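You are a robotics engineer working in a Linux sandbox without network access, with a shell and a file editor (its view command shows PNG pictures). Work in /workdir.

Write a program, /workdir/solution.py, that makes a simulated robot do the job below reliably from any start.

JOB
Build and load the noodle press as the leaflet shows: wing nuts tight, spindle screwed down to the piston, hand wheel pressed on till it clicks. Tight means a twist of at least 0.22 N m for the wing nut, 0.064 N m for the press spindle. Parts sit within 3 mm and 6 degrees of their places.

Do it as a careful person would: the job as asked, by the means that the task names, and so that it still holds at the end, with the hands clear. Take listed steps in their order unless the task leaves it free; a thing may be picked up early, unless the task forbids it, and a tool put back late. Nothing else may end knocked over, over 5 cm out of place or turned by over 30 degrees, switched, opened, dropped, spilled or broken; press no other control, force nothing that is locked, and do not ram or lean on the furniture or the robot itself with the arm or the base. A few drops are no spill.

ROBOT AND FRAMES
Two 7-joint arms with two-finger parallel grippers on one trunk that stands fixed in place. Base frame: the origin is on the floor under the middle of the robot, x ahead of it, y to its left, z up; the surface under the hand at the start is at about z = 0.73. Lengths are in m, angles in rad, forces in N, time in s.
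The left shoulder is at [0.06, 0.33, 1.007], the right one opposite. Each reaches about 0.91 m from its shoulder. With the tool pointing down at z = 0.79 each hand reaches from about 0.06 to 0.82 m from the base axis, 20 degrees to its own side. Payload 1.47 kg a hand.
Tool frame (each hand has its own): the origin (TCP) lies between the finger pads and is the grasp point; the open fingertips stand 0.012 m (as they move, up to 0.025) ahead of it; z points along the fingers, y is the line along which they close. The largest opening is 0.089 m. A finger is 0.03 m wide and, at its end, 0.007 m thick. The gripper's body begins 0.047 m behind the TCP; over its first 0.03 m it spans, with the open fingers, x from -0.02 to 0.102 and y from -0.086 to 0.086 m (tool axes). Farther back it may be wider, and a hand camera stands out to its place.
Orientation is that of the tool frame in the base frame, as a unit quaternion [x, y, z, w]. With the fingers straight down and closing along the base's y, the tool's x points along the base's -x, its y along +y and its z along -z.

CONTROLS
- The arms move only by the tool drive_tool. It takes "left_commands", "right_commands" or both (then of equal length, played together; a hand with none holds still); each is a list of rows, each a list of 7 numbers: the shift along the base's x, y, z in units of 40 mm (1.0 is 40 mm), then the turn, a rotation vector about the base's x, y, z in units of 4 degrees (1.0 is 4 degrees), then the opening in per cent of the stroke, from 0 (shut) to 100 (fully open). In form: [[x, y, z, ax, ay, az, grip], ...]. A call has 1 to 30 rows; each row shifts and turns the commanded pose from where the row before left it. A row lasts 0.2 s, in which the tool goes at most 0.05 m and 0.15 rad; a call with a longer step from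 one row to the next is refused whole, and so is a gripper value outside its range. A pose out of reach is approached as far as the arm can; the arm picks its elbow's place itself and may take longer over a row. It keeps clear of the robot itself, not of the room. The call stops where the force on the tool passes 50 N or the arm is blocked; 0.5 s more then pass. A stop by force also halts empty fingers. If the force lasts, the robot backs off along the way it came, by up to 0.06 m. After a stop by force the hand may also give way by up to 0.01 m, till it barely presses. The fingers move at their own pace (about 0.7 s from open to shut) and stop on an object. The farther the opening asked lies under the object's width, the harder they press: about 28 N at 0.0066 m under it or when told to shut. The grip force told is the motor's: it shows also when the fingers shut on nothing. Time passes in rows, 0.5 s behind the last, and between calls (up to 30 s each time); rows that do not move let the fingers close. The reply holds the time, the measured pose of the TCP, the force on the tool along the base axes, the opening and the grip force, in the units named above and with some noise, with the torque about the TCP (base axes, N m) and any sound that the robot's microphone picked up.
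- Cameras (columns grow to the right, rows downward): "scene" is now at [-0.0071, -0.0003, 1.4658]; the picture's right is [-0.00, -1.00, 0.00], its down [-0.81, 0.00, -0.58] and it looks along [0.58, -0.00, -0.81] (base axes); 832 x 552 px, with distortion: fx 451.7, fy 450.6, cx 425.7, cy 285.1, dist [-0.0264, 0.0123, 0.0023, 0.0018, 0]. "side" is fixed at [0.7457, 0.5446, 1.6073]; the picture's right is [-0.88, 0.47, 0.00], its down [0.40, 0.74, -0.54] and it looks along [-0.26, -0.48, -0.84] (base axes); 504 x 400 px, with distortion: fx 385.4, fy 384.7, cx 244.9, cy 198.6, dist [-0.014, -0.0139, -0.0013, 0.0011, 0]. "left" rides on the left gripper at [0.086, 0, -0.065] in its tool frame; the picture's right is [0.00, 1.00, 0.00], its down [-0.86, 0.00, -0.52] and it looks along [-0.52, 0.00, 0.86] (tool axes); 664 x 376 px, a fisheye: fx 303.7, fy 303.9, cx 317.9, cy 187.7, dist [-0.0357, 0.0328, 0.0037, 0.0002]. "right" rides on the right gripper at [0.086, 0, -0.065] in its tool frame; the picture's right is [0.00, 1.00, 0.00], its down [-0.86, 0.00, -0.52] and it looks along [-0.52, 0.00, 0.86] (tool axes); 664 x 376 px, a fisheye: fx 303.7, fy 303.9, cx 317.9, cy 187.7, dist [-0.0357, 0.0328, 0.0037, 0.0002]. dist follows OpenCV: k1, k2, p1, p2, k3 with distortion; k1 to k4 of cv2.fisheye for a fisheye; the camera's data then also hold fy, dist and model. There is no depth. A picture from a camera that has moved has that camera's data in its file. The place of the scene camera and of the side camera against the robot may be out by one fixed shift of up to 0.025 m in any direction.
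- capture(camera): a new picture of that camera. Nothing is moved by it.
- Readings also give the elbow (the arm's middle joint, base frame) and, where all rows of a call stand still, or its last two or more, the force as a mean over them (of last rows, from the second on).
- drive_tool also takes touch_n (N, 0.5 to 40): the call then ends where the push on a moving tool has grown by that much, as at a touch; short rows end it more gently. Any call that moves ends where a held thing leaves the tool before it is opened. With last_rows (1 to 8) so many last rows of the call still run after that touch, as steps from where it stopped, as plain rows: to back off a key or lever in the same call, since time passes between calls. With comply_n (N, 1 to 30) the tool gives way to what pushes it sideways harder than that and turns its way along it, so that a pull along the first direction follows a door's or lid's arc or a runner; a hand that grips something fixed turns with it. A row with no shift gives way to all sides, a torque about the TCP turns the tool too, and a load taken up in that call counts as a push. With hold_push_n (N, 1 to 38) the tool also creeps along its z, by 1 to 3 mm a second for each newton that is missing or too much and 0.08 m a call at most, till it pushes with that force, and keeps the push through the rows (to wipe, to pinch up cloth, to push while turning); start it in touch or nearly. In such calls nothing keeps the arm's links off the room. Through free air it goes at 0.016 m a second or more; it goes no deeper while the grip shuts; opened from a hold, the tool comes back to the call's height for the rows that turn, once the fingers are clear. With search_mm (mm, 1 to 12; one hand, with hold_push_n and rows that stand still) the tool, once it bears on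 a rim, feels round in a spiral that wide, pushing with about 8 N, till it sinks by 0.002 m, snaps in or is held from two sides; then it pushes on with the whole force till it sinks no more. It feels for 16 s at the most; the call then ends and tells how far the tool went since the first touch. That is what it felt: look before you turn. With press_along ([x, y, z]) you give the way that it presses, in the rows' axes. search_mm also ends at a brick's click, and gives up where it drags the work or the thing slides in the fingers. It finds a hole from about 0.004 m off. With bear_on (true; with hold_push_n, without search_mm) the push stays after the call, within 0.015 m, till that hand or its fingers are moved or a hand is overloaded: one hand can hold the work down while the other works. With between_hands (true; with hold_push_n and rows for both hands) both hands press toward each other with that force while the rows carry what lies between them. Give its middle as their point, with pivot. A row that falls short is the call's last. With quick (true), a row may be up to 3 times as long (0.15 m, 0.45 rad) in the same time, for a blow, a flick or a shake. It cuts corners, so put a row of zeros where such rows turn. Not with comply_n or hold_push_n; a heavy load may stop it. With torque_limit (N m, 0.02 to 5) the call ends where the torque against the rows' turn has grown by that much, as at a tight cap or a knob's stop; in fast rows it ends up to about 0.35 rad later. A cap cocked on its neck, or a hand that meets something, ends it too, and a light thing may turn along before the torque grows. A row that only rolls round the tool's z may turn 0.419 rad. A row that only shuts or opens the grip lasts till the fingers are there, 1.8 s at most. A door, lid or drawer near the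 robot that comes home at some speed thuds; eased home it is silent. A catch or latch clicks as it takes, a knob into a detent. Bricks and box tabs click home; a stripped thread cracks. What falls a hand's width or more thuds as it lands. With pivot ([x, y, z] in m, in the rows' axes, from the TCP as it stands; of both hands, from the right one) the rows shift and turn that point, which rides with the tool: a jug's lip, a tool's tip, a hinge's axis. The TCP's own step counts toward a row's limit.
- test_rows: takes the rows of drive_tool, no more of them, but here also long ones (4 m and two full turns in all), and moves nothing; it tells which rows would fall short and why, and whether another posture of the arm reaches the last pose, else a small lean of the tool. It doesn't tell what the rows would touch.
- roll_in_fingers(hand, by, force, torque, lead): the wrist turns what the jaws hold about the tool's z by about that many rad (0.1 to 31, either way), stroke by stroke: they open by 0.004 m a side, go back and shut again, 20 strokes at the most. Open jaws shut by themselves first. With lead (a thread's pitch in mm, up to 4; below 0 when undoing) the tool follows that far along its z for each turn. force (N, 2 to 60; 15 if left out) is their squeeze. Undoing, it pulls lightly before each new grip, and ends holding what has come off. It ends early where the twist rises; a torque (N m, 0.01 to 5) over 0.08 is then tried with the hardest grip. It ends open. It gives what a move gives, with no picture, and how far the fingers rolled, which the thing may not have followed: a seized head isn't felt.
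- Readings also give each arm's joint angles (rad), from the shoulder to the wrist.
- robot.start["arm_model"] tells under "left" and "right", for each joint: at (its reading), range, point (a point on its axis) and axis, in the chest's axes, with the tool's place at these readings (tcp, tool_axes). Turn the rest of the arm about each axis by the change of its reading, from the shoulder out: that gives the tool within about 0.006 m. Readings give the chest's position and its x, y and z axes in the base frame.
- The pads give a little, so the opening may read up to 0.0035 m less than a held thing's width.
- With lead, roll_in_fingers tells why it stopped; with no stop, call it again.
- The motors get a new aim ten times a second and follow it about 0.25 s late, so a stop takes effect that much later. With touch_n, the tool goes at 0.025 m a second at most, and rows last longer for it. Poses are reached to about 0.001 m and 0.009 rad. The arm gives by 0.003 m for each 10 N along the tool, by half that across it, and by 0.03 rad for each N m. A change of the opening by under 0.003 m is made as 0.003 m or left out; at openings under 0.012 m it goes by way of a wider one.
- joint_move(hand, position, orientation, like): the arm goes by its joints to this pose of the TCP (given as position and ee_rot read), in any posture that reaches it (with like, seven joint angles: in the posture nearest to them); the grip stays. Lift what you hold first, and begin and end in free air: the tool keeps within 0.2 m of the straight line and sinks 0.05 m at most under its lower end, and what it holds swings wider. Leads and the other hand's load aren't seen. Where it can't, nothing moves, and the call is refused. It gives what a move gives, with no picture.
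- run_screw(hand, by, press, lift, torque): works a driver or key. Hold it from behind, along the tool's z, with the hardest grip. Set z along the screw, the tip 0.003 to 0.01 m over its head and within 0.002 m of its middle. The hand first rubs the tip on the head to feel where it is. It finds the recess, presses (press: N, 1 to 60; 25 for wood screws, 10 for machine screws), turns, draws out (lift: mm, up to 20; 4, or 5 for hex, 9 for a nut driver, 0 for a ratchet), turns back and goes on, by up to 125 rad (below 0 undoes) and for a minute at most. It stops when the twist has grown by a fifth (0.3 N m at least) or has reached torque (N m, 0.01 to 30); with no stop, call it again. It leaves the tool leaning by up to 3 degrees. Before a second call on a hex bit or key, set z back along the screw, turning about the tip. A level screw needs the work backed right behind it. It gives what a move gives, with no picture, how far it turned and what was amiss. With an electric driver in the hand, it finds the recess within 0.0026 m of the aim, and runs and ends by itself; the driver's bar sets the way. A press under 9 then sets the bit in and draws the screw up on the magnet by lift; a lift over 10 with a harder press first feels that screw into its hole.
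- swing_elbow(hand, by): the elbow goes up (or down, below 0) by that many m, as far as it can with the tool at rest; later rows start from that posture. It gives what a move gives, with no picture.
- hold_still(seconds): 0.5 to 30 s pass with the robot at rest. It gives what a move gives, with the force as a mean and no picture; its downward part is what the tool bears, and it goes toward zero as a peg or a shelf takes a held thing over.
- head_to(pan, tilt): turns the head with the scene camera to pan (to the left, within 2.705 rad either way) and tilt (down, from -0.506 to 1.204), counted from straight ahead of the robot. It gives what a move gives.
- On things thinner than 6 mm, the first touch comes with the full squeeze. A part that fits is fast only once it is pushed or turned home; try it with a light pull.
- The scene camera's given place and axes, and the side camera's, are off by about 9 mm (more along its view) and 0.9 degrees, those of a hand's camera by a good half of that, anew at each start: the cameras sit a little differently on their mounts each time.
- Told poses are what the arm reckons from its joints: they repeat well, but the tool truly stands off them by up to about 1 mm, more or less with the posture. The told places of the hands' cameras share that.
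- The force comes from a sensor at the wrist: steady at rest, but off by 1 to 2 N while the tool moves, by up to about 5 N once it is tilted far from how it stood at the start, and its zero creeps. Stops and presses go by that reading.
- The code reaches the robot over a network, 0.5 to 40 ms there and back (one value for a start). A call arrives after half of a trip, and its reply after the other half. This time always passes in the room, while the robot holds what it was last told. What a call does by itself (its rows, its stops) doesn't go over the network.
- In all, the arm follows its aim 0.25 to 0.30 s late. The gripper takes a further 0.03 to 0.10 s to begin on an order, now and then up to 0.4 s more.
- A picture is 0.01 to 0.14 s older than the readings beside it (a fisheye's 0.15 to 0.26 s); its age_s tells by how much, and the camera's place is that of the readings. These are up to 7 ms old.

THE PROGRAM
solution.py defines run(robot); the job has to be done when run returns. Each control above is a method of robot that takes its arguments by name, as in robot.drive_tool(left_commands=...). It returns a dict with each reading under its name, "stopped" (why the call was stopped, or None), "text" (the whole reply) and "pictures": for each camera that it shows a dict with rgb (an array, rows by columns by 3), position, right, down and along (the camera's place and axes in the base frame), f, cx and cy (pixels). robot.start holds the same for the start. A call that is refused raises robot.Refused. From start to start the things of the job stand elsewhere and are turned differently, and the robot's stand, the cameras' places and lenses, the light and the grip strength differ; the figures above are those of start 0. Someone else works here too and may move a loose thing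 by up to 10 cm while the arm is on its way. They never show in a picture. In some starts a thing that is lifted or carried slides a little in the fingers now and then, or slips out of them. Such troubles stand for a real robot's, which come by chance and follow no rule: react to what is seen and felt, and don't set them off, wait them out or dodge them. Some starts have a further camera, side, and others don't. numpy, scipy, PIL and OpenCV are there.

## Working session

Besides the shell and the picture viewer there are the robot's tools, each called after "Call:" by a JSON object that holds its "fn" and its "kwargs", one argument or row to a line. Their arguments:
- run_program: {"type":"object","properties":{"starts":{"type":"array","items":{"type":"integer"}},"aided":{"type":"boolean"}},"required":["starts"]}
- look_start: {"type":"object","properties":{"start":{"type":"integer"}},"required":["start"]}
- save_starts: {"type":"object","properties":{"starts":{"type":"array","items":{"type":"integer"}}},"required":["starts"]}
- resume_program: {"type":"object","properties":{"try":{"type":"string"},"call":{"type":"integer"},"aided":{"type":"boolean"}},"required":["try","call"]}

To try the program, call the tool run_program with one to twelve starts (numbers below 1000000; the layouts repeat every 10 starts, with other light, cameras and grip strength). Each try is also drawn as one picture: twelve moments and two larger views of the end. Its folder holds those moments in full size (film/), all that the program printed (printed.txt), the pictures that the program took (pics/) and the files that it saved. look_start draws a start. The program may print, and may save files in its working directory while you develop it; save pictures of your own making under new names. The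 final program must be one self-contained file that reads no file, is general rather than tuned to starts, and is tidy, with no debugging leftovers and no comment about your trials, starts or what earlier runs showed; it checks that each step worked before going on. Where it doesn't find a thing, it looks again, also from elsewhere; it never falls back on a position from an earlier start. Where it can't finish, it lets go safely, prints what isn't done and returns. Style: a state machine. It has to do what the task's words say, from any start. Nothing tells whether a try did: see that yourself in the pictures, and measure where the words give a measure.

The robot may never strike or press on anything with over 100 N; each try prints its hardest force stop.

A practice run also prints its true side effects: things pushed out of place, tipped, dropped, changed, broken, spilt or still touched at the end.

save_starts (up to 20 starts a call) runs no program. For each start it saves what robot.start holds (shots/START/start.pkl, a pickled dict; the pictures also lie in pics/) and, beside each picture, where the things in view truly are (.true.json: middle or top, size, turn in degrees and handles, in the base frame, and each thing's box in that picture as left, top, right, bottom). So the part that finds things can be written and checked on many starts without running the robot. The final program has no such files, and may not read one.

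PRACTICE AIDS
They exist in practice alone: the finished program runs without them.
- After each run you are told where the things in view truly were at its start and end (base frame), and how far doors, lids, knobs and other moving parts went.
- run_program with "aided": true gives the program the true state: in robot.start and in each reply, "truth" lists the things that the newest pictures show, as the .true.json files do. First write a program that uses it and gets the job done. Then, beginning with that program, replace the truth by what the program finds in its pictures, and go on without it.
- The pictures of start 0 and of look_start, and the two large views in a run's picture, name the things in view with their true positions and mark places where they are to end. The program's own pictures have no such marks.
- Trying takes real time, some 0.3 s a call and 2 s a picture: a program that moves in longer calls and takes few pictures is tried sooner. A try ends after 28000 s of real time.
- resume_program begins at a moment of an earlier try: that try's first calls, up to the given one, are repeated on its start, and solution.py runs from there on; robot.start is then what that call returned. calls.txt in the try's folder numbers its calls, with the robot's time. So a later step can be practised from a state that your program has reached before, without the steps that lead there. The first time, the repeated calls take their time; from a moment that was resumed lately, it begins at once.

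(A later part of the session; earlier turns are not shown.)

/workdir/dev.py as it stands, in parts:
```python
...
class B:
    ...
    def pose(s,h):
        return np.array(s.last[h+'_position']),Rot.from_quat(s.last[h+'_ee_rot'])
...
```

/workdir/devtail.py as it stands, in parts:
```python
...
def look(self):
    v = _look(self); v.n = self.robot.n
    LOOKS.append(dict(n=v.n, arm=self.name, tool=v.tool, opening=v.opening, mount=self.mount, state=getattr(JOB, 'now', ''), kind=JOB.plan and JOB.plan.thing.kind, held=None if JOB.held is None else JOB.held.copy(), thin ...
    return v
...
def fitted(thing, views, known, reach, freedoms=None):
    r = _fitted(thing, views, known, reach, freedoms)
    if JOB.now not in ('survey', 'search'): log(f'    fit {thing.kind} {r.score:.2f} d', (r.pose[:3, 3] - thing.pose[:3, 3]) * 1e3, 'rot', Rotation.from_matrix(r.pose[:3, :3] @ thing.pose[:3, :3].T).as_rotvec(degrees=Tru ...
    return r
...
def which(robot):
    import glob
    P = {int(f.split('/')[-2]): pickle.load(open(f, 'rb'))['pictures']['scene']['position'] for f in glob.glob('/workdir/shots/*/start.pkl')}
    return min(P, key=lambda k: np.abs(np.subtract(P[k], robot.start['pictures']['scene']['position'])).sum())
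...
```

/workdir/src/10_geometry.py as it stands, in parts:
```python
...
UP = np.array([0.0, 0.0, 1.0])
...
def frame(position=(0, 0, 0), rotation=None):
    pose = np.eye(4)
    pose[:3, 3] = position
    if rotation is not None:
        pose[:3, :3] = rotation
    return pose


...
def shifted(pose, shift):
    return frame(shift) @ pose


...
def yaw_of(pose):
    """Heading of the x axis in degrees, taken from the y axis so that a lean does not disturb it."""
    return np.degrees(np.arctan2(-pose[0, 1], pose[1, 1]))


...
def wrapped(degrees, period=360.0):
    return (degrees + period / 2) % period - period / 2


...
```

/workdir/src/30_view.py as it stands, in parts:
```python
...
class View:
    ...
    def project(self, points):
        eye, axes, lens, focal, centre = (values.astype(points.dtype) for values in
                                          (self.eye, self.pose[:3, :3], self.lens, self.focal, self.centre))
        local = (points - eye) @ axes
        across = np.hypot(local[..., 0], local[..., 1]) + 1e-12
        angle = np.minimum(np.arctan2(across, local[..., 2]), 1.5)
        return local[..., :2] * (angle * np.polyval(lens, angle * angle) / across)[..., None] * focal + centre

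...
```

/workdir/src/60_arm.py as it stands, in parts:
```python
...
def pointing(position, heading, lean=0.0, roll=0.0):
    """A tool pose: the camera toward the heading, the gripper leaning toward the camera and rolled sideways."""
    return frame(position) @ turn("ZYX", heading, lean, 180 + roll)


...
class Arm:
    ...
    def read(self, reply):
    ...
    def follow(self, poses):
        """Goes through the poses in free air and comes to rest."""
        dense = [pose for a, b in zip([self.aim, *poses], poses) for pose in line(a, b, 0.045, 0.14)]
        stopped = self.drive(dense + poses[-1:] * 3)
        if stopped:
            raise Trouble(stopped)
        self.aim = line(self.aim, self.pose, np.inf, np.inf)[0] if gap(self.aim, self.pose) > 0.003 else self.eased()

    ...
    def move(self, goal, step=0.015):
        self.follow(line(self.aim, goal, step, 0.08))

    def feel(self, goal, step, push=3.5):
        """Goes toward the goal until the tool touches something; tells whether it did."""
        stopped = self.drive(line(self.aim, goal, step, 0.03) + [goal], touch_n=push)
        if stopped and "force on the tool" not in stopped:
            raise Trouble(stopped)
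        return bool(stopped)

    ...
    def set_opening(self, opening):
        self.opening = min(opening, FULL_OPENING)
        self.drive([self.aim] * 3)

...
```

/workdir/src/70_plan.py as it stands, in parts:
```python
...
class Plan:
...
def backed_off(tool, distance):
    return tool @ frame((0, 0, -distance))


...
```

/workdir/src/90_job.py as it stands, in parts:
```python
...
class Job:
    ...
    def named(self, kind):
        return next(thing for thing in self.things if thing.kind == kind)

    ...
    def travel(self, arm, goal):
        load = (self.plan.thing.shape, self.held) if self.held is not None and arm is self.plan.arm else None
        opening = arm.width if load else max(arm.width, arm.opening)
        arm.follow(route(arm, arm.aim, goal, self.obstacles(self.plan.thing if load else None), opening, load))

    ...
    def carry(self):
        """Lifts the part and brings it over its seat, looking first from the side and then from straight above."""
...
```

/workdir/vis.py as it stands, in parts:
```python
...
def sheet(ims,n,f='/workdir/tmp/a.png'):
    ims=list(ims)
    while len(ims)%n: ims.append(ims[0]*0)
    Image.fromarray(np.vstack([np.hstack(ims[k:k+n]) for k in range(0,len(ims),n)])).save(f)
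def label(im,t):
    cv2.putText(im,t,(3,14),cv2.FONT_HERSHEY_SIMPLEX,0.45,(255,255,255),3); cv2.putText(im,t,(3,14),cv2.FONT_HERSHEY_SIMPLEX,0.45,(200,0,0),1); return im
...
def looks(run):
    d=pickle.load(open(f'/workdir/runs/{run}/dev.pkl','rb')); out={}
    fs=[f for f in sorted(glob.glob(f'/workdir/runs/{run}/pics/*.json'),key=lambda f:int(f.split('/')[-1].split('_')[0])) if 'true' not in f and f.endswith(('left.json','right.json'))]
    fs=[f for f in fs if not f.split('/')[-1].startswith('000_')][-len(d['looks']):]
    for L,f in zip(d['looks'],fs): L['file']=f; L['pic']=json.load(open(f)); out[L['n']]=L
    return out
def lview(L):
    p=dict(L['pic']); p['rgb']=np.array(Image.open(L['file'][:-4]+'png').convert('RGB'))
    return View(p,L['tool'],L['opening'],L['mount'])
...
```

```bash
cd /workdir; cat src/90_job.py; cat devtail.py build.sh
```

```text
# ---------------------------------------------------------------- the job

STOCK = {"base": 1, "stand": 1, "yoke": 1, "bridge": 1, "bowl": 1, "sieve": 1, "brass die": 1, "copper die": 1,
         "black die": 1, "wheel": 1, "seal": 1, "barrel": 1, "long pillar": 2, "short pillar": 2, "piston": 1,
         "dough": 1, "wing nut": 2, "spindle": 1}

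# For the left hand, mirrored for the right one: x, y, heading and lean.
LOOKOUTS = [(0.40, 0.22, -160, -10), (0.45, 0.0, -160, -10), (0.62, 0.02, -170, 0), (0.66, 0.28, -150, 0),
            (0.60, 0.15, -90, 0), (0.68, 0.02, -20, -30), (0.72, 0.28, 0, -30), (0.42, 0.22, 0, -25),
            (0.55, 0.32, 80, 0), (0.60, 0.50, 80, 0)]
LOOKOUT_HEIGHT = 0.98
PARKING = (0.30, 0.50, 1.10)
OFFSETS = grid(spaced(-0.004, 0.004, 0.0004), spaced(-0.004, 0.004, 0.0004), [0.0])
PROBES = 14
WOUND_UP = 135
SQUEEZE = {"seal": 0.003, "dough": 0.002}
PATIENCE = 6


class Job:
    """A state machine: each state is a method that returns the next one."""

    def __init__(self, robot):
        self.robot = robot
        self.arms = [Arm(robot, "left", 1), Arm(robot, "right", -1)]
        self.steps = leaflet_steps()
        self.things, self.clutter = [], np.zeros((0, 3))
        self.done = 0
        self.failures, self.shunned = 0, []
        self.plan, self.direct, self.held, self.views = None, False, None, []

    def run(self, state=None):
        state = state or self.survey
        while state:
            try:
                state = state()
            except (Trouble, self.robot.Refused) as trouble:
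                print(f"{self.step.kind}: {trouble}")
                self.failures += 1
                state = self.recover if self.failures < PATIENCE else self.give_up

    # What is known

    @property
    def step(self):
        return self.steps[min(self.done, len(self.steps) - 1)]

    @property
    def placed(self):
        return [step.thing for step in self.steps[:self.done]]

    @property
    def candidates(self):
        """The loose things that would do for this step."""
        return [thing for thing in self.things if thing.kind == self.step.kind and thing not in self.placed and not thing.missing]

    def named(self, kind):
        return next(thing for thing in self.things if thing.kind == kind)

    def besides(self, thing):
        return [other for other in self.things if other is not thing]

    def obstacles(self, thing=None):
        return Obstacles(np.vstack([np.zeros((1, 3)), *(other.skin for other in self.besides(thing))]))

    def seat_of(self, step):
        base = self.named("base").pose
        place = base @ frame((step.x, step.y, step.z))
        if step.receiver not in ("base", "rods"):
            place[:2, 3] = self.named(step.receiver).pose[:2, 3]
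        if step.kind in THREADS:
            place[2, 3] += THREADS[step.kind].catch
        poses = alike_poses("piston" if step.kind in THREADS else step.kind, place)
        return Seat(poses, base[2, 3] + step.mouth, step.slide, upright_hand=step.kind in (*THREADS, "wheel"))

    def take_stock(self, views, area):
        """Checks the loose things in the area against the views, and looks there for those that are missing."""
        for thing in self.things:
            inside = all(low < at < high for at, (low, high) in zip(thing.middle, area))
            if inside and thing.kind not in ("leaflet", "base") and thing not in self.placed and not thing.missing:
                seen = fitted(thing, views, self.things, 0.003)
                thing.missing = seen.score < sure(thing.kind)
                thing.pose = thing.pose if thing.missing else seen.pose
        chart = Chart(views, area)
        for kind, count in STOCK.items():
            known = [thing for thing in self.things if not thing.missing]
            for new in find(kind, count - sum(thing.kind == kind for thing in known), chart, known):
                lost = [thing for thing in self.things if thing.kind == kind and thing.missing]
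                if lost:
                    self.things.remove(min(lost, key=lambda thing: gap(thing.pose, new.pose)))
                self.things.append(new)

    # Moving about

    def travel(self, arm, goal):
        load = (self.plan.thing.shape, self.held) if self.held is not None and arm is self.plan.arm else None
        opening = arm.width if load else max(arm.width, arm.opening)
        arm.follow(route(arm, arm.aim, goal, self.obstacles(self.plan.thing if load else None), opening, load))

    def park(self, arm):
        parking = pointing(np.multiply(PARKING, (1, arm.side, 1)), 30 * arm.side)
        if gap(arm.aim, parking) > 0.02:
            self.travel(arm, parking)

    def make_room_for(self, arm):
        self.park(self.arms[arm is self.arms[0]])

    def looks_from(self, arm, tools):
        self.make_room_for(arm)
        arm.opening, views = FULL_OPENING, []
        for tool in tools:
            self.travel(arm, tool)
            views.append(arm.look())
        return views

    # States

    def survey(self):
        """Looks the table over with both hands, learns how their cameras sit and finds every part."""
        views = []
        for arm in self.arms:
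            own = self.looks_from(arm, [pointing((x, y * arm.side, LOOKOUT_HEIGHT), heading * arm.side, lean)
                                        for x, y, heading, lean in LOOKOUTS])
            arm.mount = mount_from(own)
            for view in own:
                view.pose = view.told @ arm.mount
            views += own
        self.things = self.things or [find_leaflet(views)]
        self.take_stock(views, WORK_AREA)
        self.clutter = find_clutter(views, self.things)
        return self.choose

    def search(self):
        """Looks from all sides at the place where the part was last."""
        place = self.plan.thing.middle
        arm = min(self.arms, key=lambda arm: np.linalg.norm(arm.shoulder - place))
        over = pointing((min(place[0], 0.74), place[1], LOOKOUT_HEIGHT), 0)
        tools = [arm.drawn_in(arm.with_roll(over, roll) @ frame((0.05, 0, 0))) for roll in range(-125, 126, 50)]
        self.take_stock(self.looks_from(arm, tools), [(at - 0.16, at + 0.16) for at in place[:2]])
        return self.choose if self.candidates else self.survey

    def choose(self):
        """Plans the next move: a part to its seat, or first to a spot where it can be taken better."""
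        if self.done == len(self.steps):
            return self.finish
        self.plan = None
        if not self.candidates or not any(thing.kind == "base" for thing in self.things):
            raise Trouble("the part is not to be seen")
        seat = self.seat_of(self.step)
        thing = min(self.candidates, key=lambda thing: gap(thing.pose, seat.poses[0]))
        lifted = thing.skin + 0.012 * UP
        burdens = [other for other in self.besides(thing) if other.kind in PATCHES and other not in self.placed
                   and not other.missing and other.holds(lifted, 0.001).any()]
        planner = Planner(burdens[0] if burdens else thing, self.besides(burdens[0] if burdens else thing), self.clutter)
        self.plan = None if burdens else planner.plan(self.arms, seat, self.shunned, 6.0)
        self.direct = bool(self.plan)
        if thing.kind == "spindle" and not self.plan:
            self.plan = planner.plan(self.arms, replace(seat, upright_hand=False), self.shunned, 6.0)
        self.plan = self.plan or self.staging(planner)
        if not self.plan:
            raise Trouble("no grasp reaches the part")
        return self.approach

    def staging(self, planner):
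        """A plan that sets the thing down on a free spot well within the reach of both hands."""
        thing = planner.thing
        spots = grid(spaced(0.33, 0.62, 0.02), spaced(-0.34, 0.34, 0.02), [TABLE])
        free = cKDTree(np.vstack([planner.others.sparse.points, self.clutter])[:, :2]).query(spots[:, :2])[0]
        far = np.max([np.linalg.norm(spots - arm.shoulder, axis=1) for arm in self.arms], 0)
        costs = np.maximum(far - 0.66, 0) + 0.1 * np.linalg.norm(spots - thing.middle, axis=1) - 2 * np.minimum(free, 0.11)
        resting = frame((0, 0, 0.005)) @ turn("y", 80) if thing.kind == "spindle" else np.eye(4)
        resting[:2, 3] -= carry(resting, thing.shape.middle)[:2]
        for _ in range(6):
            spot = spots[costs.argmin()]
            costs[np.linalg.norm(spots - spot, axis=1) < 0.07] = np.inf
            poses = np.array([standing(*spot, yaw) @ resting for yaw in range(0, 360, 15)])
            poses = poses[planner.others.sparse.distances(thing.shape, poses).min(1) > 0.02]
            plan = len(poses) and planner.plan(self.arms, Seat(poses, poses[0, 2, 3] + 0.002, on_press=False), self.shunned)
            if plan:
                return plan
        return None

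    def approach(self):
        """Brings the open hand near the part and looks whether it still stands there."""
        plan, arm = self.plan, self.plan.arm
        self.make_room_for(arm)
        arm.opening = plan.take.opening
        self.travel(arm, backed_off(plan.take.part @ plan.grasp.pose, HOVER))
        self.views = [arm.look()]
        self.sight_part(0.005)
        return self.take

    def sight_part(self, reach):
        """Finds the part in the newest views and carries the planned grasp over to it."""
        thing, take = self.plan.thing, self.plan.take
        seen = fitted(thing, self.views[-1:] if tilt_of(thing.pose) < 1 else self.views, self.things, reach)
        if seen.score < 0.8 * sure(thing.kind):
            thing.missing = True
            raise Trouble("the part is no longer where it was")
        take.part = seen.pose @ np.linalg.inv(thing.pose) @ take.part
        thing.pose = seen.pose
        return take.part @ self.plan.grasp.pose

    def take(self):
        """Puts the fingers around the part, measures it between them and shuts them."""
        plan, arm = self.plan, self.plan.arm
        tool = plan.take.part @ plan.grasp.pose
        arm.move(backed_off(tool, 0.045))
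        if arm.feel(tool, 0.005):
            self.shunned.append((arm, plan.grasp))
            raise Trouble("the hand met something on its way to the part")
        arm.follow([tool])
        self.views.append(arm.look())
        tool = self.sight_part(0.003)
        if gap(tool, arm.pose) > 0.001:
            arm.move(tool)
        arm.set_opening(plan.grasp.width - SQUEEZE.get(plan.thing.kind, 1.0))
        if abs(arm.width - plan.grasp.width) > 0.005:
            raise Trouble("the fingers did not shut on the part")
        self.held = np.linalg.inv(arm.pose) @ plan.take.part
        self.held[1, 3] = np.linalg.inv(plan.grasp.pose)[1, 3]
        return self.carry

    def carry(self):
        """Lifts the part and brings it over its seat, looking first from the side and then from straight above."""
        plan, arm = self.plan, self.plan.arm
        lifts = np.array([shifted(arm.aim, height * UP) for height in np.arange(0.035, 0.19, 0.01)])
        room = self.obstacles(plan.thing).around(arm.aim[:3, 3]).distances(plan.thing.shape, lifts @ self.held).min(1)
        arm.move(arm.drawn_in(lifts[np.argmax(room > 0.008)]), 0.008)
        over = shifted(plan.leave.part, (plan.seat.mouth + 0.03 - plan.leave.part[2, 3]) * UP) @ np.linalg.inv(self.held)
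        if plan.seat.upright_hand and plan.thing.kind in THREADS:
            over = arm.with_roll(over, WOUND_UP)
            plan.leave.part[:3, :3] = (over @ self.held)[:3, :3]
        aside = -0.03 * over[:3, 0] * (1, 1, 0) / np.linalg.norm(over[:2, 0])
        self.views = []
        for tool in [arm.drawn_in(shifted(over, aside + 0.015 * UP)), over] if plan.seat.on_press else [over]:
            self.travel(arm, tool)
            self.views.append(arm.look())
        return self.align

    def align(self):
        """Measures how the part sits in the fingers and where its seat is, with the same camera."""
        plan = self.plan
        self.measure_hold()
        if plan.seat.on_press:
            for view in self.views:
                view.hide(Thing(plan.thing.kind, view.tool @ self.held))
            self.measure_press()
            seat = self.seat_of(self.step)
            likeness = np.einsum("nij,ij->n", seat.poses[:, :3, :3], plan.leave.part[:3, :3])
            plan.leave.part = seat.poses[likeness.argmax()]
        return self.insert

    def measure_hold(self):
        """Finds how far the part has slid down between the pads, or swung about their middle."""
        view, plan = self.views[-1], self.plan
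        pose, across = view.tool @ self.held, view.tool[:3, 1]
        pads = carry(view.tool, (0, 0, fingertip(plan.grasp.width) - 0.006))
        freedoms = np.array([[*across, 0, 0, 0], [*UP, 0, 0, 0], [*np.cross(across, pose[:3, 3] - pads), *across]])
        seen, score = fit(plan.thing.shape, pose, [view], freedoms, 0.006, held=True)
        self.measured = np.linalg.inv(view.tool) @ seen, score, self.held.copy()
        self.held[1, 3] = self.measured[0][1, 3]
        if gap(seen, pose) > 0.002:
            self.held = self.measured[0]

    def measure_press(self):
        """Finds the base anew, with all that stands on it, and then the part that receives the next one."""
        base, known = self.named("base"), self.besides(self.plan.thing)
        seen = fitted(base, self.views, known, 0.004)
        if seen.score > 0.6 * sure("base"):
            change = seen.pose @ np.linalg.inv(base.pose)
            for thing in (base, *self.placed):
                thing.pose = change @ thing.pose
        if self.step.receiver == "rods":
            for side in SIDES:
                if self.step.x * side >= 0:
                    fitted(Thing("rod", base.pose @ frame((side * ROD_X, ROD_Y, 0))), self.views, self.placed, 0.002)
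        elif self.step.receiver != "base":
            receiver = self.named(self.step.receiver)
            seen = fitted(receiver, self.views, known, 0.002, SLIDING)
            if seen.score > 0.6 * sure(receiver.kind):
                receiver.pose = seen.pose

    def insert(self):
        """Lowers the part by feel; where it stands on the rim of its seat, it is tried a little to the side."""
        plan, arm = self.plan, self.plan.arm
        seated = plan.leave.part @ np.linalg.inv(self.held)
        mouth = plan.seat.mouth - plan.leave.part[2, 3]
        last = plan.leave.drop or -0.003
        belief = 1 / (1 + (OFFSETS ** 2).sum(1) / 0.001 ** 2) ** 2
        for _ in range(PROBES):
            def at(height):
                return shifted(seated, OFFSETS[belief.argmax()] + height * UP)
            arm.move(at(max(mouth, last) + 0.004))
            unloaded = arm.force
            touched = arm.feel(at(max(mouth - 0.008, last)), 0.001)
            if not touched and mouth - 0.008 > last + 0.01:
                touched = arm.feel(at(last + 0.007), 0.004, 6.0)
            if not touched and mouth - 0.008 > last:
                touched = arm.feel(at(last), 0.001, 5.0)
            reached = (arm.pose - seated)[:3, 3]
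            self.height = reached[2]
            if not touched or reached[2] < max(plan.leave.drop + 0.0025, mouth - 0.007) or not plan.seat.on_press:
                if self.direct and plan.thing.kind in THREADS:
                    return self.screw
                return self.press if self.direct and plan.thing.kind == "wheel" else self.release
            if self.direct and plan.thing.kind == "wheel" and reached[2] < mouth - 0.002:
                return self.press
            away = (OFFSETS - reached)[:, :2]
            distance = np.linalg.norm(away, axis=1) + 1e-9
            belief *= 1 - 0.95 * np.exp(-0.5 * (distance / 0.0007) ** 2)
            belief *= np.exp(np.clip(away @ (arm.force - unloaded)[:2] / distance, -1.5, 1.5))
        raise Trouble("the part does not go into its seat")

    def screw(self):
        """Turns the part home stroke by stroke, with a light push, and then twists it tight."""
        plan, arm, thread = self.plan, self.plan.arm, THREADS[self.plan.thing.kind]
        plan.leave.part = shifted(plan.leave.part, -thread.catch * UP)
        plan.leave.opening = thread.clear
        unloaded, stroke = np.zeros(3), 2 * WOUND_UP
        for k in range(40):
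            height = (arm.pose @ self.held - plan.leave.part)[2, 3]
            stopped = arm.roll(stroke, 22 if height > 0.003 else 5, hold_push_n=3, torque_limit=0.6 * thread.aim)
            if stopped:
                break
            lateral = (arm.force - unloaded) * (1, 1, 0) * (k > 0)
            arm.set_opening(thread.clear)
            arm.aim, target = arm.aim, shifted(arm.aim, np.clip(lateral / 8000, -0.0007, 0.0007))
            arm.drive([target])
            stroke = thread.stroke
            arm.roll(-stroke, 22)
            unloaded = arm.force
            if k % 4 == 0:
                fitted(Thing(plan.thing.kind, arm.pose @ self.held), [arm.look()], self.besides(plan.thing), 0.003, UPRIGHT)
            arm.set_opening(0)
        for _ in range(12):
            arm.follow([arm.aim])
            if -arm.torque[2] * -1 > thread.aim:
                break
            arm.roll(3, 1.5)
        return self.release

    def press(self):
        """Presses the wheel onto the spindle's pin till it clicks."""
        plan, arm = self.plan, self.plan.arm
        for push in (10, 20, 30):
            arm.feel(shifted(arm.aim, -0.012 * UP), 0.001, push)
            if arm.heard("click"):
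                break
        return self.release

    def release(self):
        """Lets go, draws the hand back and looks whether the part sits where it should."""
        plan, arm, thing = self.plan, self.plan.arm, self.plan.thing
        thing.pose = arm.pose @ self.held
        if tilt_of(plan.leave.part) < 1:
            thing.pose = standing(*thing.pose[:2, 3], plan.leave.part[2, 3], yaw_of(thing.pose))
        arm.set_opening(plan.leave.opening)
        self.held = None
        arm.move(backed_off(arm.aim, 0.05), 0.008)
        self.views = [arm.look()]
        return self.check

    def check(self):
        thing = self.plan.thing
        seen = fitted(thing, self.views, self.things, 0.003)
        if seen.score > 0.6 * sure(thing.kind):
            thing.pose = seen.pose
        if self.direct:
            self.step.thing = thing
            self.done += 1
            self.failures, self.shunned = 0, []
        return self.choose

    def recover(self):
        """Puts back what the hand still holds, or draws the empty hand back to look for the part."""
        if not self.plan:
            return self.survey
        plan, arm = self.plan, self.plan.arm
        if self.held is not None and arm.width > plan.grasp.width - 0.005 and arm.squeeze > 1:
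            plan.leave, self.direct = replace(plan.take, drop=0.0), False
            plan.seat = Seat(plan.take.part[None], plan.take.part[2, 3] + 0.002, on_press=False)
            return self.carry
        if self.held is not None:
            plan.thing.pose = frame((*(arm.pose @ self.held)[:2, 3], TABLE))
            plan.thing.missing, self.held = True, None
        arm.set_opening(plan.take.opening)
        arm.move(arm.drawn_in(backed_off(arm.aim, 0.05)), 0.008)
        return self.search

    def give_up(self):
        print("Not done:", ", ".join(step.kind for step in self.steps[self.done:]))

    def finish(self):
        for arm in self.arms:
            self.park(arm)


def run(robot):
    Job(robot).run()


# ================= DEV
import pickle, time, traceback, os
np.set_printoptions(precision=2, suppress=True, linewidth=200)
cv2.setNumThreads(1)
import ctypes
    for _f in ('scipy_openblas_set_num_threads64_', 'scipy_openblas_set_num_threads', 'openblas_set_num_threads'):
        if hasattr(ctypes.CDLL(_l), _f): getattr(ctypes.CDLL(_l), _f)(1)
LOG = open('log.txt', 'w', buffering=1)
def log(*a): print(*a, file=LOG)
class Proxy:
    def __init__(s, r, n=0): s.r = r; s.n = n; s.start = r.start; s.Refused = r.Refused; s.t = 0
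    def __getattr__(s, name):
        if name.startswith('__'): raise AttributeError(name)
        f = getattr(s.r, name)
        def call(**k):
            s.n += 1
            try: r = f(**k)
            except s.Refused as e: log(f'  #{s.n} {name} REFUSED', e); raise
            h = k.get('hand') or ('left' if 'left_commands' in k else 'right')
            if name == 'capture': log(f'  #{s.n} capture')
            elif name == 'test_rows': log(f'  #{s.n} test', r['text'][:300].replace('\n', ' '))
            else:
                s.t = r['time']
                extra = [l for l in r['text'].split('\n') if not l.startswith(('left_', 'right_', 'time', 'chest', 'head', 'stopped')) and 'joints allow' not in l]
                o = {a: b for a, b in k.items() if not a.endswith('commands')}
                log(f"  #{s.n} t{r['time']:.0f} {'' if name == 'drive_tool' else name} {h[0]} n{len(k.get(h + '_commands', []))} {o or ''}", r[h + '_position'], 'F', r.get(h + '_mean force', r[h + '_contact_force']), 'T', r[h + '_torque'], 'w', r[h + '_width'], r[h + '_finger_force'], 'q', np.degrees(np.array(r[h + '_joint angles'])[[0, 1, 2, 4, 6]]).round().astype(int), (r['stopped'] or '')[:70], *extra)
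            return r
        return call
LOOKS = []
_look = Arm.look
def look(self):
    v = _look(self); v.n = self.robot.n
    LOOKS.append(dict(n=v.n, arm=self.name, tool=v.tool, opening=v.opening, mount=self.mount, state=getattr(JOB, 'now', ''), kind=JOB.plan and JOB.plan.thing.kind, held=None if JOB.held is None else JOB.held.copy(), things=[(t.kind, t.pose.copy()) for t in JOB.things]))
    return v
Arm.look = look
_fitted = fitted
def fitted(thing, views, known, reach, freedoms=None):
    r = _fitted(thing, views, known, reach, freedoms)
    if JOB.now not in ('survey', 'search'): log(f'    fit {thing.kind} {r.score:.2f} d', (r.pose[:3, 3] - thing.pose[:3, 3]) * 1e3, 'rot', Rotation.from_matrix(r.pose[:3, :3] @ thing.pose[:3, :3].T).as_rotvec(degrees=True), 'at', r.pose[:3, 3].round(4).tolist())
    return r
def desc(arm, t):
    p = arm.posture(t); return f"sw{np.degrees(np.linalg.norm(p[3:6])):.0f} r{np.degrees(p[6]):.0f} s{arm.stretch(t):.3f}"
def snapshot(job):
    return dict(things=[(t.kind, t.pose) for t in job.things], clutter=job.clutter, done=job.done, placed=[job.things.index(t) for t in job.placed], mounts=[a.mount for a in job.arms], aims=[a.aim for a in job.arms], openings=[a.opening for a in job.arms], n=job.robot.n)
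def restore(job, d):
    job.things = [Thing(k, p) for k, p in d['things']]; job.clutter = d['clutter']; job.done = d['done']
    for s, i in zip(job.steps, d['placed']): s.thing = job.things[i]
    for a, m, aim, o in zip(job.arms, d['mounts'], d['aims'], d['openings']): a.mount, a.aim, a.opening = m, aim, o
    job.robot.n = d['n']
SNAPS = []
def wrap(name):
    f = getattr(Job, name)
    def g(self):
        self.now = name; t0 = time.process_time(); n0 = self.robot.n
        if name == 'choose':
            SNAPS.append(snapshot(self)); save()
            if self.done >= STOP: return self.finish
        log(f'{name} [{self.done}] {self.step.kind if self.done < len(self.steps) else ""} #{self.robot.n}')
        try: r = f(self)
        except Trouble as e: log('  TROUBLE', e); raise
        if name == 'choose' and self.plan and self.done < len(self.steps):
            p = self.plan; G = p.grasp.pose; tip = carry(G, (0, 0, fingertip(p.grasp.width)))
            log(f"  PLAN {p.thing.kind} direct {self.direct} {p.arm.name} cost {p.cost:.1f} ({p.grasp.cost:.1f} {p.take.cost:.1f} {p.leave.cost:.1f}) w {p.grasp.width} lean {np.degrees(np.arctan2(-G[0,2],-G[2,2])):.0f} tip {(tip*1e3).round()} drop {p.leave.drop} | {desc(p.arm,p.take.part@G)} | {desc(p.arm,p.leave.part@G)} cpu {time.process_time()-t0:.1f}")
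        if name == 'align':
            m, sc, h = self.measured; log(f'    inhand {self.plan.thing.kind} {sc:.2f} d', (m[:3, 3] - h[:3, 3]) * 1e3, 'rot', Rotation.from_matrix(m[:3, :3] @ h[:3, :3].T).as_rotvec(degrees=True), 'seat', self.plan.leave.part[:3, 3].round(4).tolist())
        if name == 'insert': log(f'    height {self.plan.thing.kind} {self.height*1e3:.1f} drop {self.plan.leave.drop*1e3} off', ((self.plan.arm.pose @ self.held - self.plan.leave.part)[:2, 3] * 1e3), 'calls', self.robot.n - n0)
        if name in ('survey', 'search'): log('  found', [(t.kind, round(t.score, 2), 'MISSING' if t.missing else '', t.middle.round(3).tolist()) for t in self.things], f'cpu {time.process_time()-t0:.1f}')
        return r
    g.__name__ = name
    setattr(Job, name, g)
for _n in STATES:
    if hasattr(Job, _n): wrap(_n)
def save(): pickle.dump(dict(snaps=SNAPS, looks=LOOKS), open('dev.pkl', 'wb'))
def which(robot):
    import glob
    P = {int(f.split('/')[-2]): pickle.load(open(f, 'rb'))['pictures']['scene']['position'] for f in glob.glob('/workdir/shots/*/start.pkl')}
    return min(P, key=lambda k: np.abs(np.subtract(P[k], robot.start['pictures']['scene']['position'])).sum())
def run(robot):
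    log(os.getcwd())
    global JOB
    JOB = job = Job(Proxy(robot)); job.now = ''
    try:
        state = None
        if PRELOAD:
            d = pickle.load(open(f'/workdir/runs/{PRELOAD}_start{which(robot)}/dev.pkl', 'rb'))['snaps'][0]
            restore(job, dict(d, aims=[a.aim for a in job.arms], n=0)); state = job.choose
        job.steps = [s for s in job.steps if s.kind not in SKIP]
        if RESUME:
            ds = [d for f in RESUME for d in pickle.load(open(f'/workdir/runs/{f}/dev.pkl', 'rb'))['snaps']]
            d = min(ds, key=lambda d: sum(np.abs(a.pose - aim).sum() for a, aim in zip(job.arms, d['aims'])))
            restore(job, d); state = job.choose
        EXPERIMENT(job) if EXPERIMENT else job.run(state)
    except Exception:
        traceback.print_exc(file=LOG); print(traceback.format_exc()[-600:])
    save(); print('done', job.done, 't', job.robot.t, 'cpu', round(time.process_time()), 'MB', __import__('resource').getrusage(0).ru_maxrss // 1024)
#!/bin/bash
# build.sh final  |  build.sh "python settings" [experiment.py]
cd /workdir
if [ "$1" = final ]; then cat src/*.py > solution.py; else
{ cat src/*.py; echo; echo "STOP=99; PRELOAD=None; SKIP=(); RESUME=None; EXPERIMENT=None; STATES='survey choose approach take carry align insert release check recover search give_up finish screw tighten press inspect'.split()"; echo "$1"; cat devtail.py; [ -n "$2" ] && cat "$2"; } > solution.py; fi
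python3 -c "import ast;ast.parse(open('solution.py').read())"
```

```bash
cd /workdir; cat vis.py ov.py; ls runs/012_start1 runs/012_start1/pics runs/012_start1/film | head -60
```

```text
import glob,pickle,json,time,sys
from PIL import Image
exec(''.join(open(f).read() for f in sorted(glob.glob('/workdir/src/*.py'))))
def mkview(c,mount=np.eye(4)):
    h=c['cam']; r=c['read']
    return View(c,frame(r[h+'_position'],Rotation.from_quat(r[h+'_ee_rot']).as_matrix()),r[h+'_width'],mount)
def crop(view,shape,pose,size=330,others=(),held=False,minhalf=0,more=()):
    px=view.project(carry(pose,shape.skin)); c=(px.min(0)+px.max(0))/2; half=max(minhalf,(px.max(0)-px.min(0)).max()/2*1.2+4)
    s=size/2/half; M=np.array([[-s,0,size/2+s*c[0]],[0,-s,size/2+s*c[1]]])
    im=cv2.warpAffine((255*(view.rgb/255)**0.75).astype(np.uint8),M,(size,size),flags=cv2.INTER_CUBIC)
    for (sh,po,he),col in zip([(shape,pose,held)]+list(more),[(0,255,255),(255,0,255),(0,255,0)]*9):
        e=Edges(view,sh,po,others,0,he)
        for p in e.pixels@M[:,:2].T+M[:,2]: cv2.circle(im,(int(p[0]*16),int(p[1]*16)),14,col,-1,cv2.LINE_AA,4)
    return im
def sheet(ims,n,f='/workdir/tmp/a.png'):
    ims=list(ims)
    while len(ims)%n: ims.append(ims[0]*0)
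    Image.fromarray(np.vstack([np.hstack(ims[k:k+n]) for k in range(0,len(ims),n)])).save(f)
def label(im,t):
    cv2.putText(im,t,(3,14),cv2.FONT_HERSHEY_SIMPLEX,0.45,(255,255,255),3); cv2.putText(im,t,(3,14),cv2.FONT_HERSHEY_SIMPLEX,0.45,(200,0,0),1); return im
TN={'noodle press base':'base','noodle bowl':'bowl','bamboo sieve':'sieve','ring yoke':'yoke','press bridge':'bridge','red seal':'seal','brass barrel':'barrel','rice dough':'dough','wooden piston':'piston'}
def truth(i):
    T={}
    for f in glob.glob(f'/workdir/shots/{i}/pics/*.true.json'):
        for t in json.load(open(f))['things']: T[(t['name'],tuple(t['centre']))]=t
    return [(TN.get(t['name'],t['name']),standing(*t['centre'][:2],t['foot_top_z'][0],t['yaw'])) for t in T.values()]
def survey(i):
    M=pickle.load(open('/workdir/tmp/mounts.pkl','rb'))
    return [mkview(c,M[i,c['cam']]) for c in pickle.load(open(f'/workdir/runs/005_start{i}/pics.pkl','rb'))[1:]]
def looks(run):
    d=pickle.load(open(f'/workdir/runs/{run}/dev.pkl','rb')); out={}
    fs=[f for f in sorted(glob.glob(f'/workdir/runs/{run}/pics/*.json'),key=lambda f:int(f.split('/')[-1].split('_')[0])) if 'true' not in f and f.endswith(('left.json','right.json'))]
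    fs=[f for f in fs if not f.split('/')[-1].startswith('000_')][-len(d['looks']):]
    for L,f in zip(d['looks'],fs): L['file']=f; L['pic']=json.load(open(f)); out[L['n']]=L
    return out
def lview(L):
    p=dict(L['pic']); p['rgb']=np.array(Image.open(L['file'][:-4]+'png').convert('RGB'))
    return View(p,L['tool'],L['opening'],L['mount'])
def lthings(L): return [Thing(k,p) for k,p in L['things']]
def overlay(L,kinds=None,scale=1):
    v=lview(L); im=cv2.resize((255*(v.rgb/255)**0.8).astype(np.uint8),None,fx=scale,fy=scale,interpolation=cv2.INTER_CUBIC); T=lthings(L)
    items=[(t.shape,t.pose,False) for t in T if (kinds is None or t.kind in kinds) and t.kind!='leaflet']
    if L['held'] is not None: items.append((SHAPES[L['kind']],L['tool']@L['held'],True))
    for sh,po,he in items:
        e=Edges(v,sh,po,[(s,p) for s,p,_ in items if p is not po],0,he)
        for p in (e.pixels+0.5)*scale-0.5: cv2.circle(im,(int(p[0]*16),int(p[1]*16)),10,(255,0,255) if he else (0,255,255),-1,cv2.LINE_AA,4)
    return label(np.ascontiguousarray(im[::-1,::-1]),f"#{L['n']} {L['state']} {L['kind']}")
# ov.py run n1 n2 ... : overlays ; no n -> list
exec(open('/workdir/vis.py').read())
run=sys.argv[1]; Ls=looks(run)
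if len(sys.argv)==2: print([(n,L['state'],L['kind']) for n,L in Ls.items() if L['state']!='survey'])
else:
    ns=[int(a) for a in sys.argv[2:] if a.isdigit()]; raw='raw' in sys.argv
    sheet([overlay(Ls[n],[] if raw else None,2 if len(ns)==1 else 1) for n in ns],2 if len(ns)>1 else 1)
runs/012_start1:
calls.txt
dev.pkl
film
film.png
log.txt
pics
printed.txt
solution.py

runs/012_start1/film:
00_0s.png
01_7s.png
02_24s.png
03_32s.png
04_37s.png
05_48s.png
06_57s.png
07_70s.png
08_76s.png
09_82s.png
10_94s.png
11_94s.png

runs/012_start1/pics:
000_left.json
000_left.png
000_right.json
000_right.png
000_scene.json
000_scene.png
000_side.json
000_side.png
019_right.json
019_right.png
021_right.json
021_right.png
026_right.json
026_right.png
028_right.json
028_right.png
031_right.json
031_right.png
034_right.json
034_right.png
038_right.json
038_right.png
044_left.json
044_left.png
047_left.json
047_left.png
051_left.json
051_left.png
054_left.json
054_left.png
059_left.json
059_left.png
```

```bash
cd /workdir; export OMP_NUM_THREADS=1 OPENBLAS_NUM_THREADS=1; cat > cr.py <<'E'
# cr.py run:n ... : crops around the fingertips
exec(open('/workdir/vis.py').read())
ims=[]; C={}
for a in sys.argv[1:]:
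    if ':' not in a: continue
    run,ns=a.split(':'); C.setdefault(run,looks(run))
    for n in ns.split(','):
        L=C[run][int(n)]; v=lview(L); c=v.project(carry(v.tool,np.array([[0,0,0.02]])))[0]; half=85; size=340
        s=size/2/half; M=np.array([[-s,0,size/2+s*c[0]],[0,-s,size/2+s*c[1]]])
        ims.append(label(cv2.warpAffine((255*(v.rgb/255)**0.7).astype(np.uint8),M,(size,size),flags=cv2.INTER_CUBIC),f'{run} #{n} w{L["opening"]}'))
sheet(ims,min(4,len(ims)))
E
python3 ov.py 012_start3;python3 ov.py 012_start4; python3 ov.py 012_start6; python3 cr.py 012_start0:14,18,20 012_start1:15,19,21 012_start2:15,19,20; grep -n -A8 "fit seal" runs/012_start3/log.txt | tail -9 | cut -c1-170;  grep -n -A8 "fit seal" runs/012_start6/log.txt | tail -9| cut -c1-170
```

```text
[(7, 'exp', 'seal'), (9, 'exp', 'seal'), (13, 'exp', 'seal'), (15, 'exp', 'seal'), (17, 'exp', 'seal'), (20, 'exp', 'seal'), (23, 'exp', 'seal'), (27, 'exp', 'seal'), (30, 'exp', 'seal'), (33, 'exp', 'seal'), (36, 'exp', 'seal'), (40, 'exp', 'seal')]
[(7, 'exp', 'seal'), (9, 'exp', 'seal'), (13, 'exp', 'seal'), (15, 'exp', 'seal'), (17, 'exp', 'seal'), (20, 'exp', 'seal'), (23, 'exp', 'seal')]
[(7, 'exp', 'seal'), (9, 'exp', 'seal'), (13, 'exp', 'seal'), (15, 'exp', 'seal'), (17, 'exp', 'seal'), (20, 'exp', 'seal'), (23, 'exp', 'seal'), (27, 'exp', 'seal'), (30, 'exp', 'seal')]
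12:    fit seal 0.60 d [-0.23  0.03  0.  ] rot [0. 0. 0.] at [0.718, -0.2213, 0.754]
13-  #10 t27  r n4  [0.7186, -0.2214, 0.7782] F [-0.02, 0.07, 0.0] T [-0.01, 0.02, -0.01] w 0.062 0.0 q [ 19  53 -16  15  -1] 
14-  #11 t29  r n3  [0.7187, -0.2214, 0.7785] F [0.03, 0.16, 0.47] T [-0.03, 0.01, -0.01] w 0.0284 1.4 q [ 19  53 -16  15  -1] 
15-  #12 t30  r n4  [0.7186, -0.2214, 0.7783] F [0.07, 0.19, 0.43] T [-0.01, 0.0, -0.01] w 0.0288 0.8 q [ 19  53 -16  15  -1] 
16-  #13 capture
17-  #14 t33  r n8  [0.7179, -0.2216, 0.8125] F [-0.03, -0.06, -0.19] T [0.0, 0.03, 0.0] w 0.028 0.1 q [ 20  50 -16  14   0] 
18-  #15 capture
19-  #16 t36  r n14  [0.5902, -0.068, 0.8294] F [0.0, 0.25, -0.43] T [0.0, 0.0, -0.01] w 0.028 0.1 q [ 40  33 -16  11  17] 
20-  #17 capture
12:    fit seal 0.60 d [-0.59  0.36  0.  ] rot [0. 0. 0.] at [0.7321, -0.2442, 0.754]
13-  #10 t28  r n4  [0.7326, -0.2443, 0.7809] F [-0.11, -0.1, 0.2] T [0.01, -0.01, 0.0] w 0.0621 0.0 q [ 17  55 -16  15  12] 
14-  #11 t29  r n3  [0.7326, -0.2443, 0.7811] F [-0.12, -0.15, 0.28] T [0.03, -0.01, 0.0] w 0.0315 0.9 q [ 17  55 -16  15  12] 
15-  #12 t31  r n4  [0.7326, -0.2444, 0.7809] F [-0.1, -0.12, 0.25] T [0.03, -0.01, 0.0] w 0.0312 0.5 q [ 17  55 -16  15  12] 
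16-  #13 capture
17-  #14 t33  r n8  [0.7328, -0.2441, 0.8157] F [-0.38, -0.04, -0.03] T [0.0, -0.05, 0.0] w 0.0309 0.1 q [ 17  53 -16  14  12] 
18-  #15 capture
19-  #16 t37  r n17  [0.4376, -0.3536, 0.8308] F [0.2, -0.22, 0.07] T [0.04, -0.02, 0.0] w 0.0309 0.0 q [ 20  -4 -23  -2   9] 
20-  #17 captureTraceback (most recent call last):
  File "/workdir/cr.py", line 8, in <module>
    L=C[run][int(n)]; v=lview(L); c=v.project(carry(v.tool,np.array([[0,0,0.02]])))[0]; half=85; size=340
      ~~~~~~^^^^^^^^
KeyError: 20
```

```bash
cd /workdir; export OMP_NUM_THREADS=1 OPENBLAS_NUM_THREADS=1; python3 ov.py 012_start0; python3 ov.py 012_start1; python3 ov.py 012_start2; ls runs/012_start0/pics/*.json | wc -l;  ls runs/012_start0/pics/; python3 cr.py 012_start1:15,19,21 012_start3:9,13,15 012_start6:9,13,15
```

```text
[(12, 'exp', 'seal'), (14, 'exp', 'seal'), (18, 'exp', 'seal'), (20, 'exp', 'seal'), (22, 'exp', 'seal'), (25, 'exp', 'seal'), (28, 'exp', 'seal')]
[(13, 'exp', 'seal'), (15, 'exp', 'seal'), (19, 'exp', 'seal'), (21, 'exp', 'seal'), (23, 'exp', 'seal'), (26, 'exp', 'seal'), (29, 'exp', 'seal'), (33, 'exp', 'seal'), (36, 'exp', 'seal'), (39, 'exp', 'seal'), (42, 'exp', 'seal'), (46, 'exp', 'seal')]
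[(13, 'exp', 'seal'), (15, 'exp', 'seal'), (19, 'exp', 'seal'), (21, 'exp', 'seal'), (23, 'exp', 'seal'), (26, 'exp', 'seal'), (29, 'exp', 'seal'), (33, 'exp', 'seal'), (36, 'exp', 'seal'), (39, 'exp', 'seal'), (43, 'exp', 'seal')]
11
000_left.json
000_left.png
000_right.json
000_right.png
000_scene.json
000_scene.png
000_side.json
000_side.png
017_right.json
017_right.png
019_right.json
019_right.png
024_right.json
024_right.png
026_right.json
026_right.png
029_right.json
029_right.png
032_right.json
032_right.png
036_right.json
036_right.png
```

View /workdir/tmp/a.png

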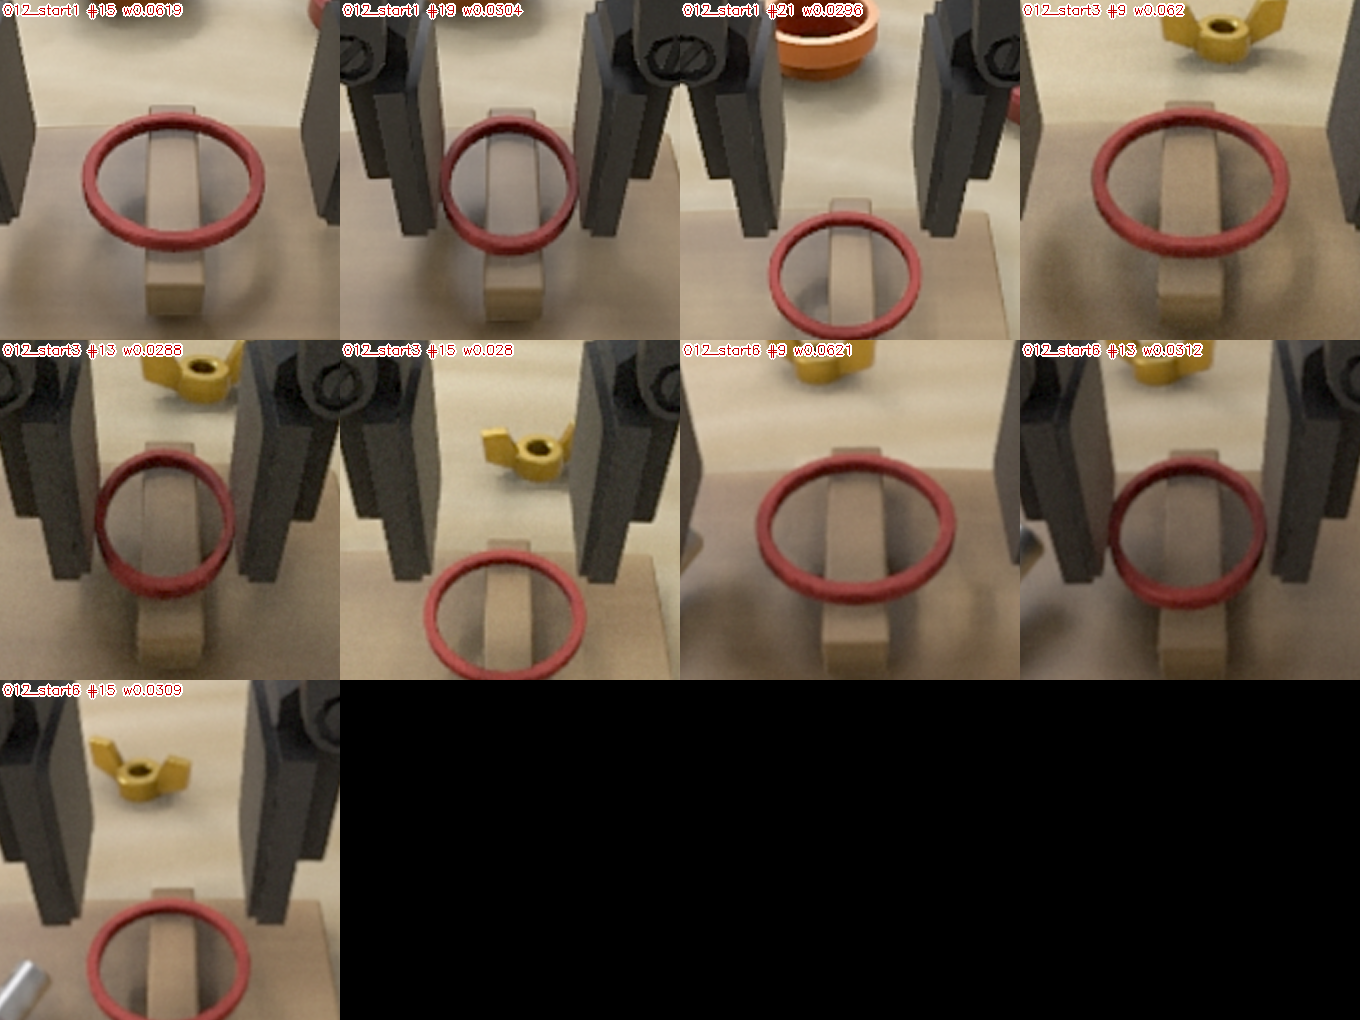

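```bash
cd /workdir
cat > ex3.py <<'E'
def EXPERIMENT(job):
    k = which(job.robot); L, R = job.arms; rb = job.robot; job.now = 'exp'
    # mode, final opening, tip z
    mode, w, tipz = {0: ('out', 0.030, -0.008), 1: ('out', 0.036, -0.008), 2: ('out', 0.020, -0.008), 3: ('out', 0.0, 0.0007), 4: ('out', 0.015, -0.004),
                     5: ('wall', 0.0, 0.0007), 6: ('wall', 0.009, 0.0007), 7: ('wall90', 0.0, 0.0007), 8: ('out', 0.020, 0.0007), 9: ('in', 0.012, 0.0007)}[k]
    seal, die_ = job.named('seal'), job.named('brass die')
    A = R if seal.pose[1, 3] < 0 else L
    job.plan = Plan(A, seal, None, None, None, None)
    head = yaw_of(job.named('stand').pose); head = wrapped(head, 180) if abs(wrapped(head, 180)) < 45 else wrapped(head + 90, 180)
    if mode == 'wall90': head -= 90 * A.side
    off = 0.016 if mode.startswith('wall') else 0
    def tool(p): return pointing(p[:3, 3] + (tipz + 0.0253) * UP, head) @ frame((0, off, 0))
    A.opening = {'out': 0.062, 'in': 0.0}.get(mode, 0.028); job.travel(A, backed_off(tool(seal.pose), 0.05))
    seal.pose = fitted(seal, [A.look()], job.things, 0.004).pose
    A.move(backed_off(tool(seal.pose), 0.012)); seal.pose = fitted(seal, [A.look()], job.things, 0.003).pose
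    A.feel(tool(seal.pose), 0.002); A.follow([A.aim]); A.look()
    A.set_opening(w); A.follow([A.aim]); A.look()
    for h in (0.004, 0.008, 0.025):
        A.move(shifted(A.aim, h * UP), 0.004); A.look()
    A.read(rb.hold_still(seconds=4)); A.look()
    seat = shifted(die_.pose, (0.024 - min(tipz, 0)) * UP)
    job.travel(A, shifted(tool(seat), 0.04 * UP)); v = A.look()
    die_.pose = fitted(die_, [v], job.things, 0.003).pose; seat = shifted(die_.pose, (0.024 - tipz + 0.001) * UP)
    A.move(shifted(tool(seat), 0.005 * UP)); A.feel(tool(seat), 0.001); A.look()
    A.set_opening({'out': 0.05, 'in': 0}.get(mode, 0.026)); A.look(); A.move(shifted(A.aim, 0.04 * UP), 0.008); A.look()
E
./build.sh "PRELOAD='011'" ex3.py
```

```text
(no output)
```

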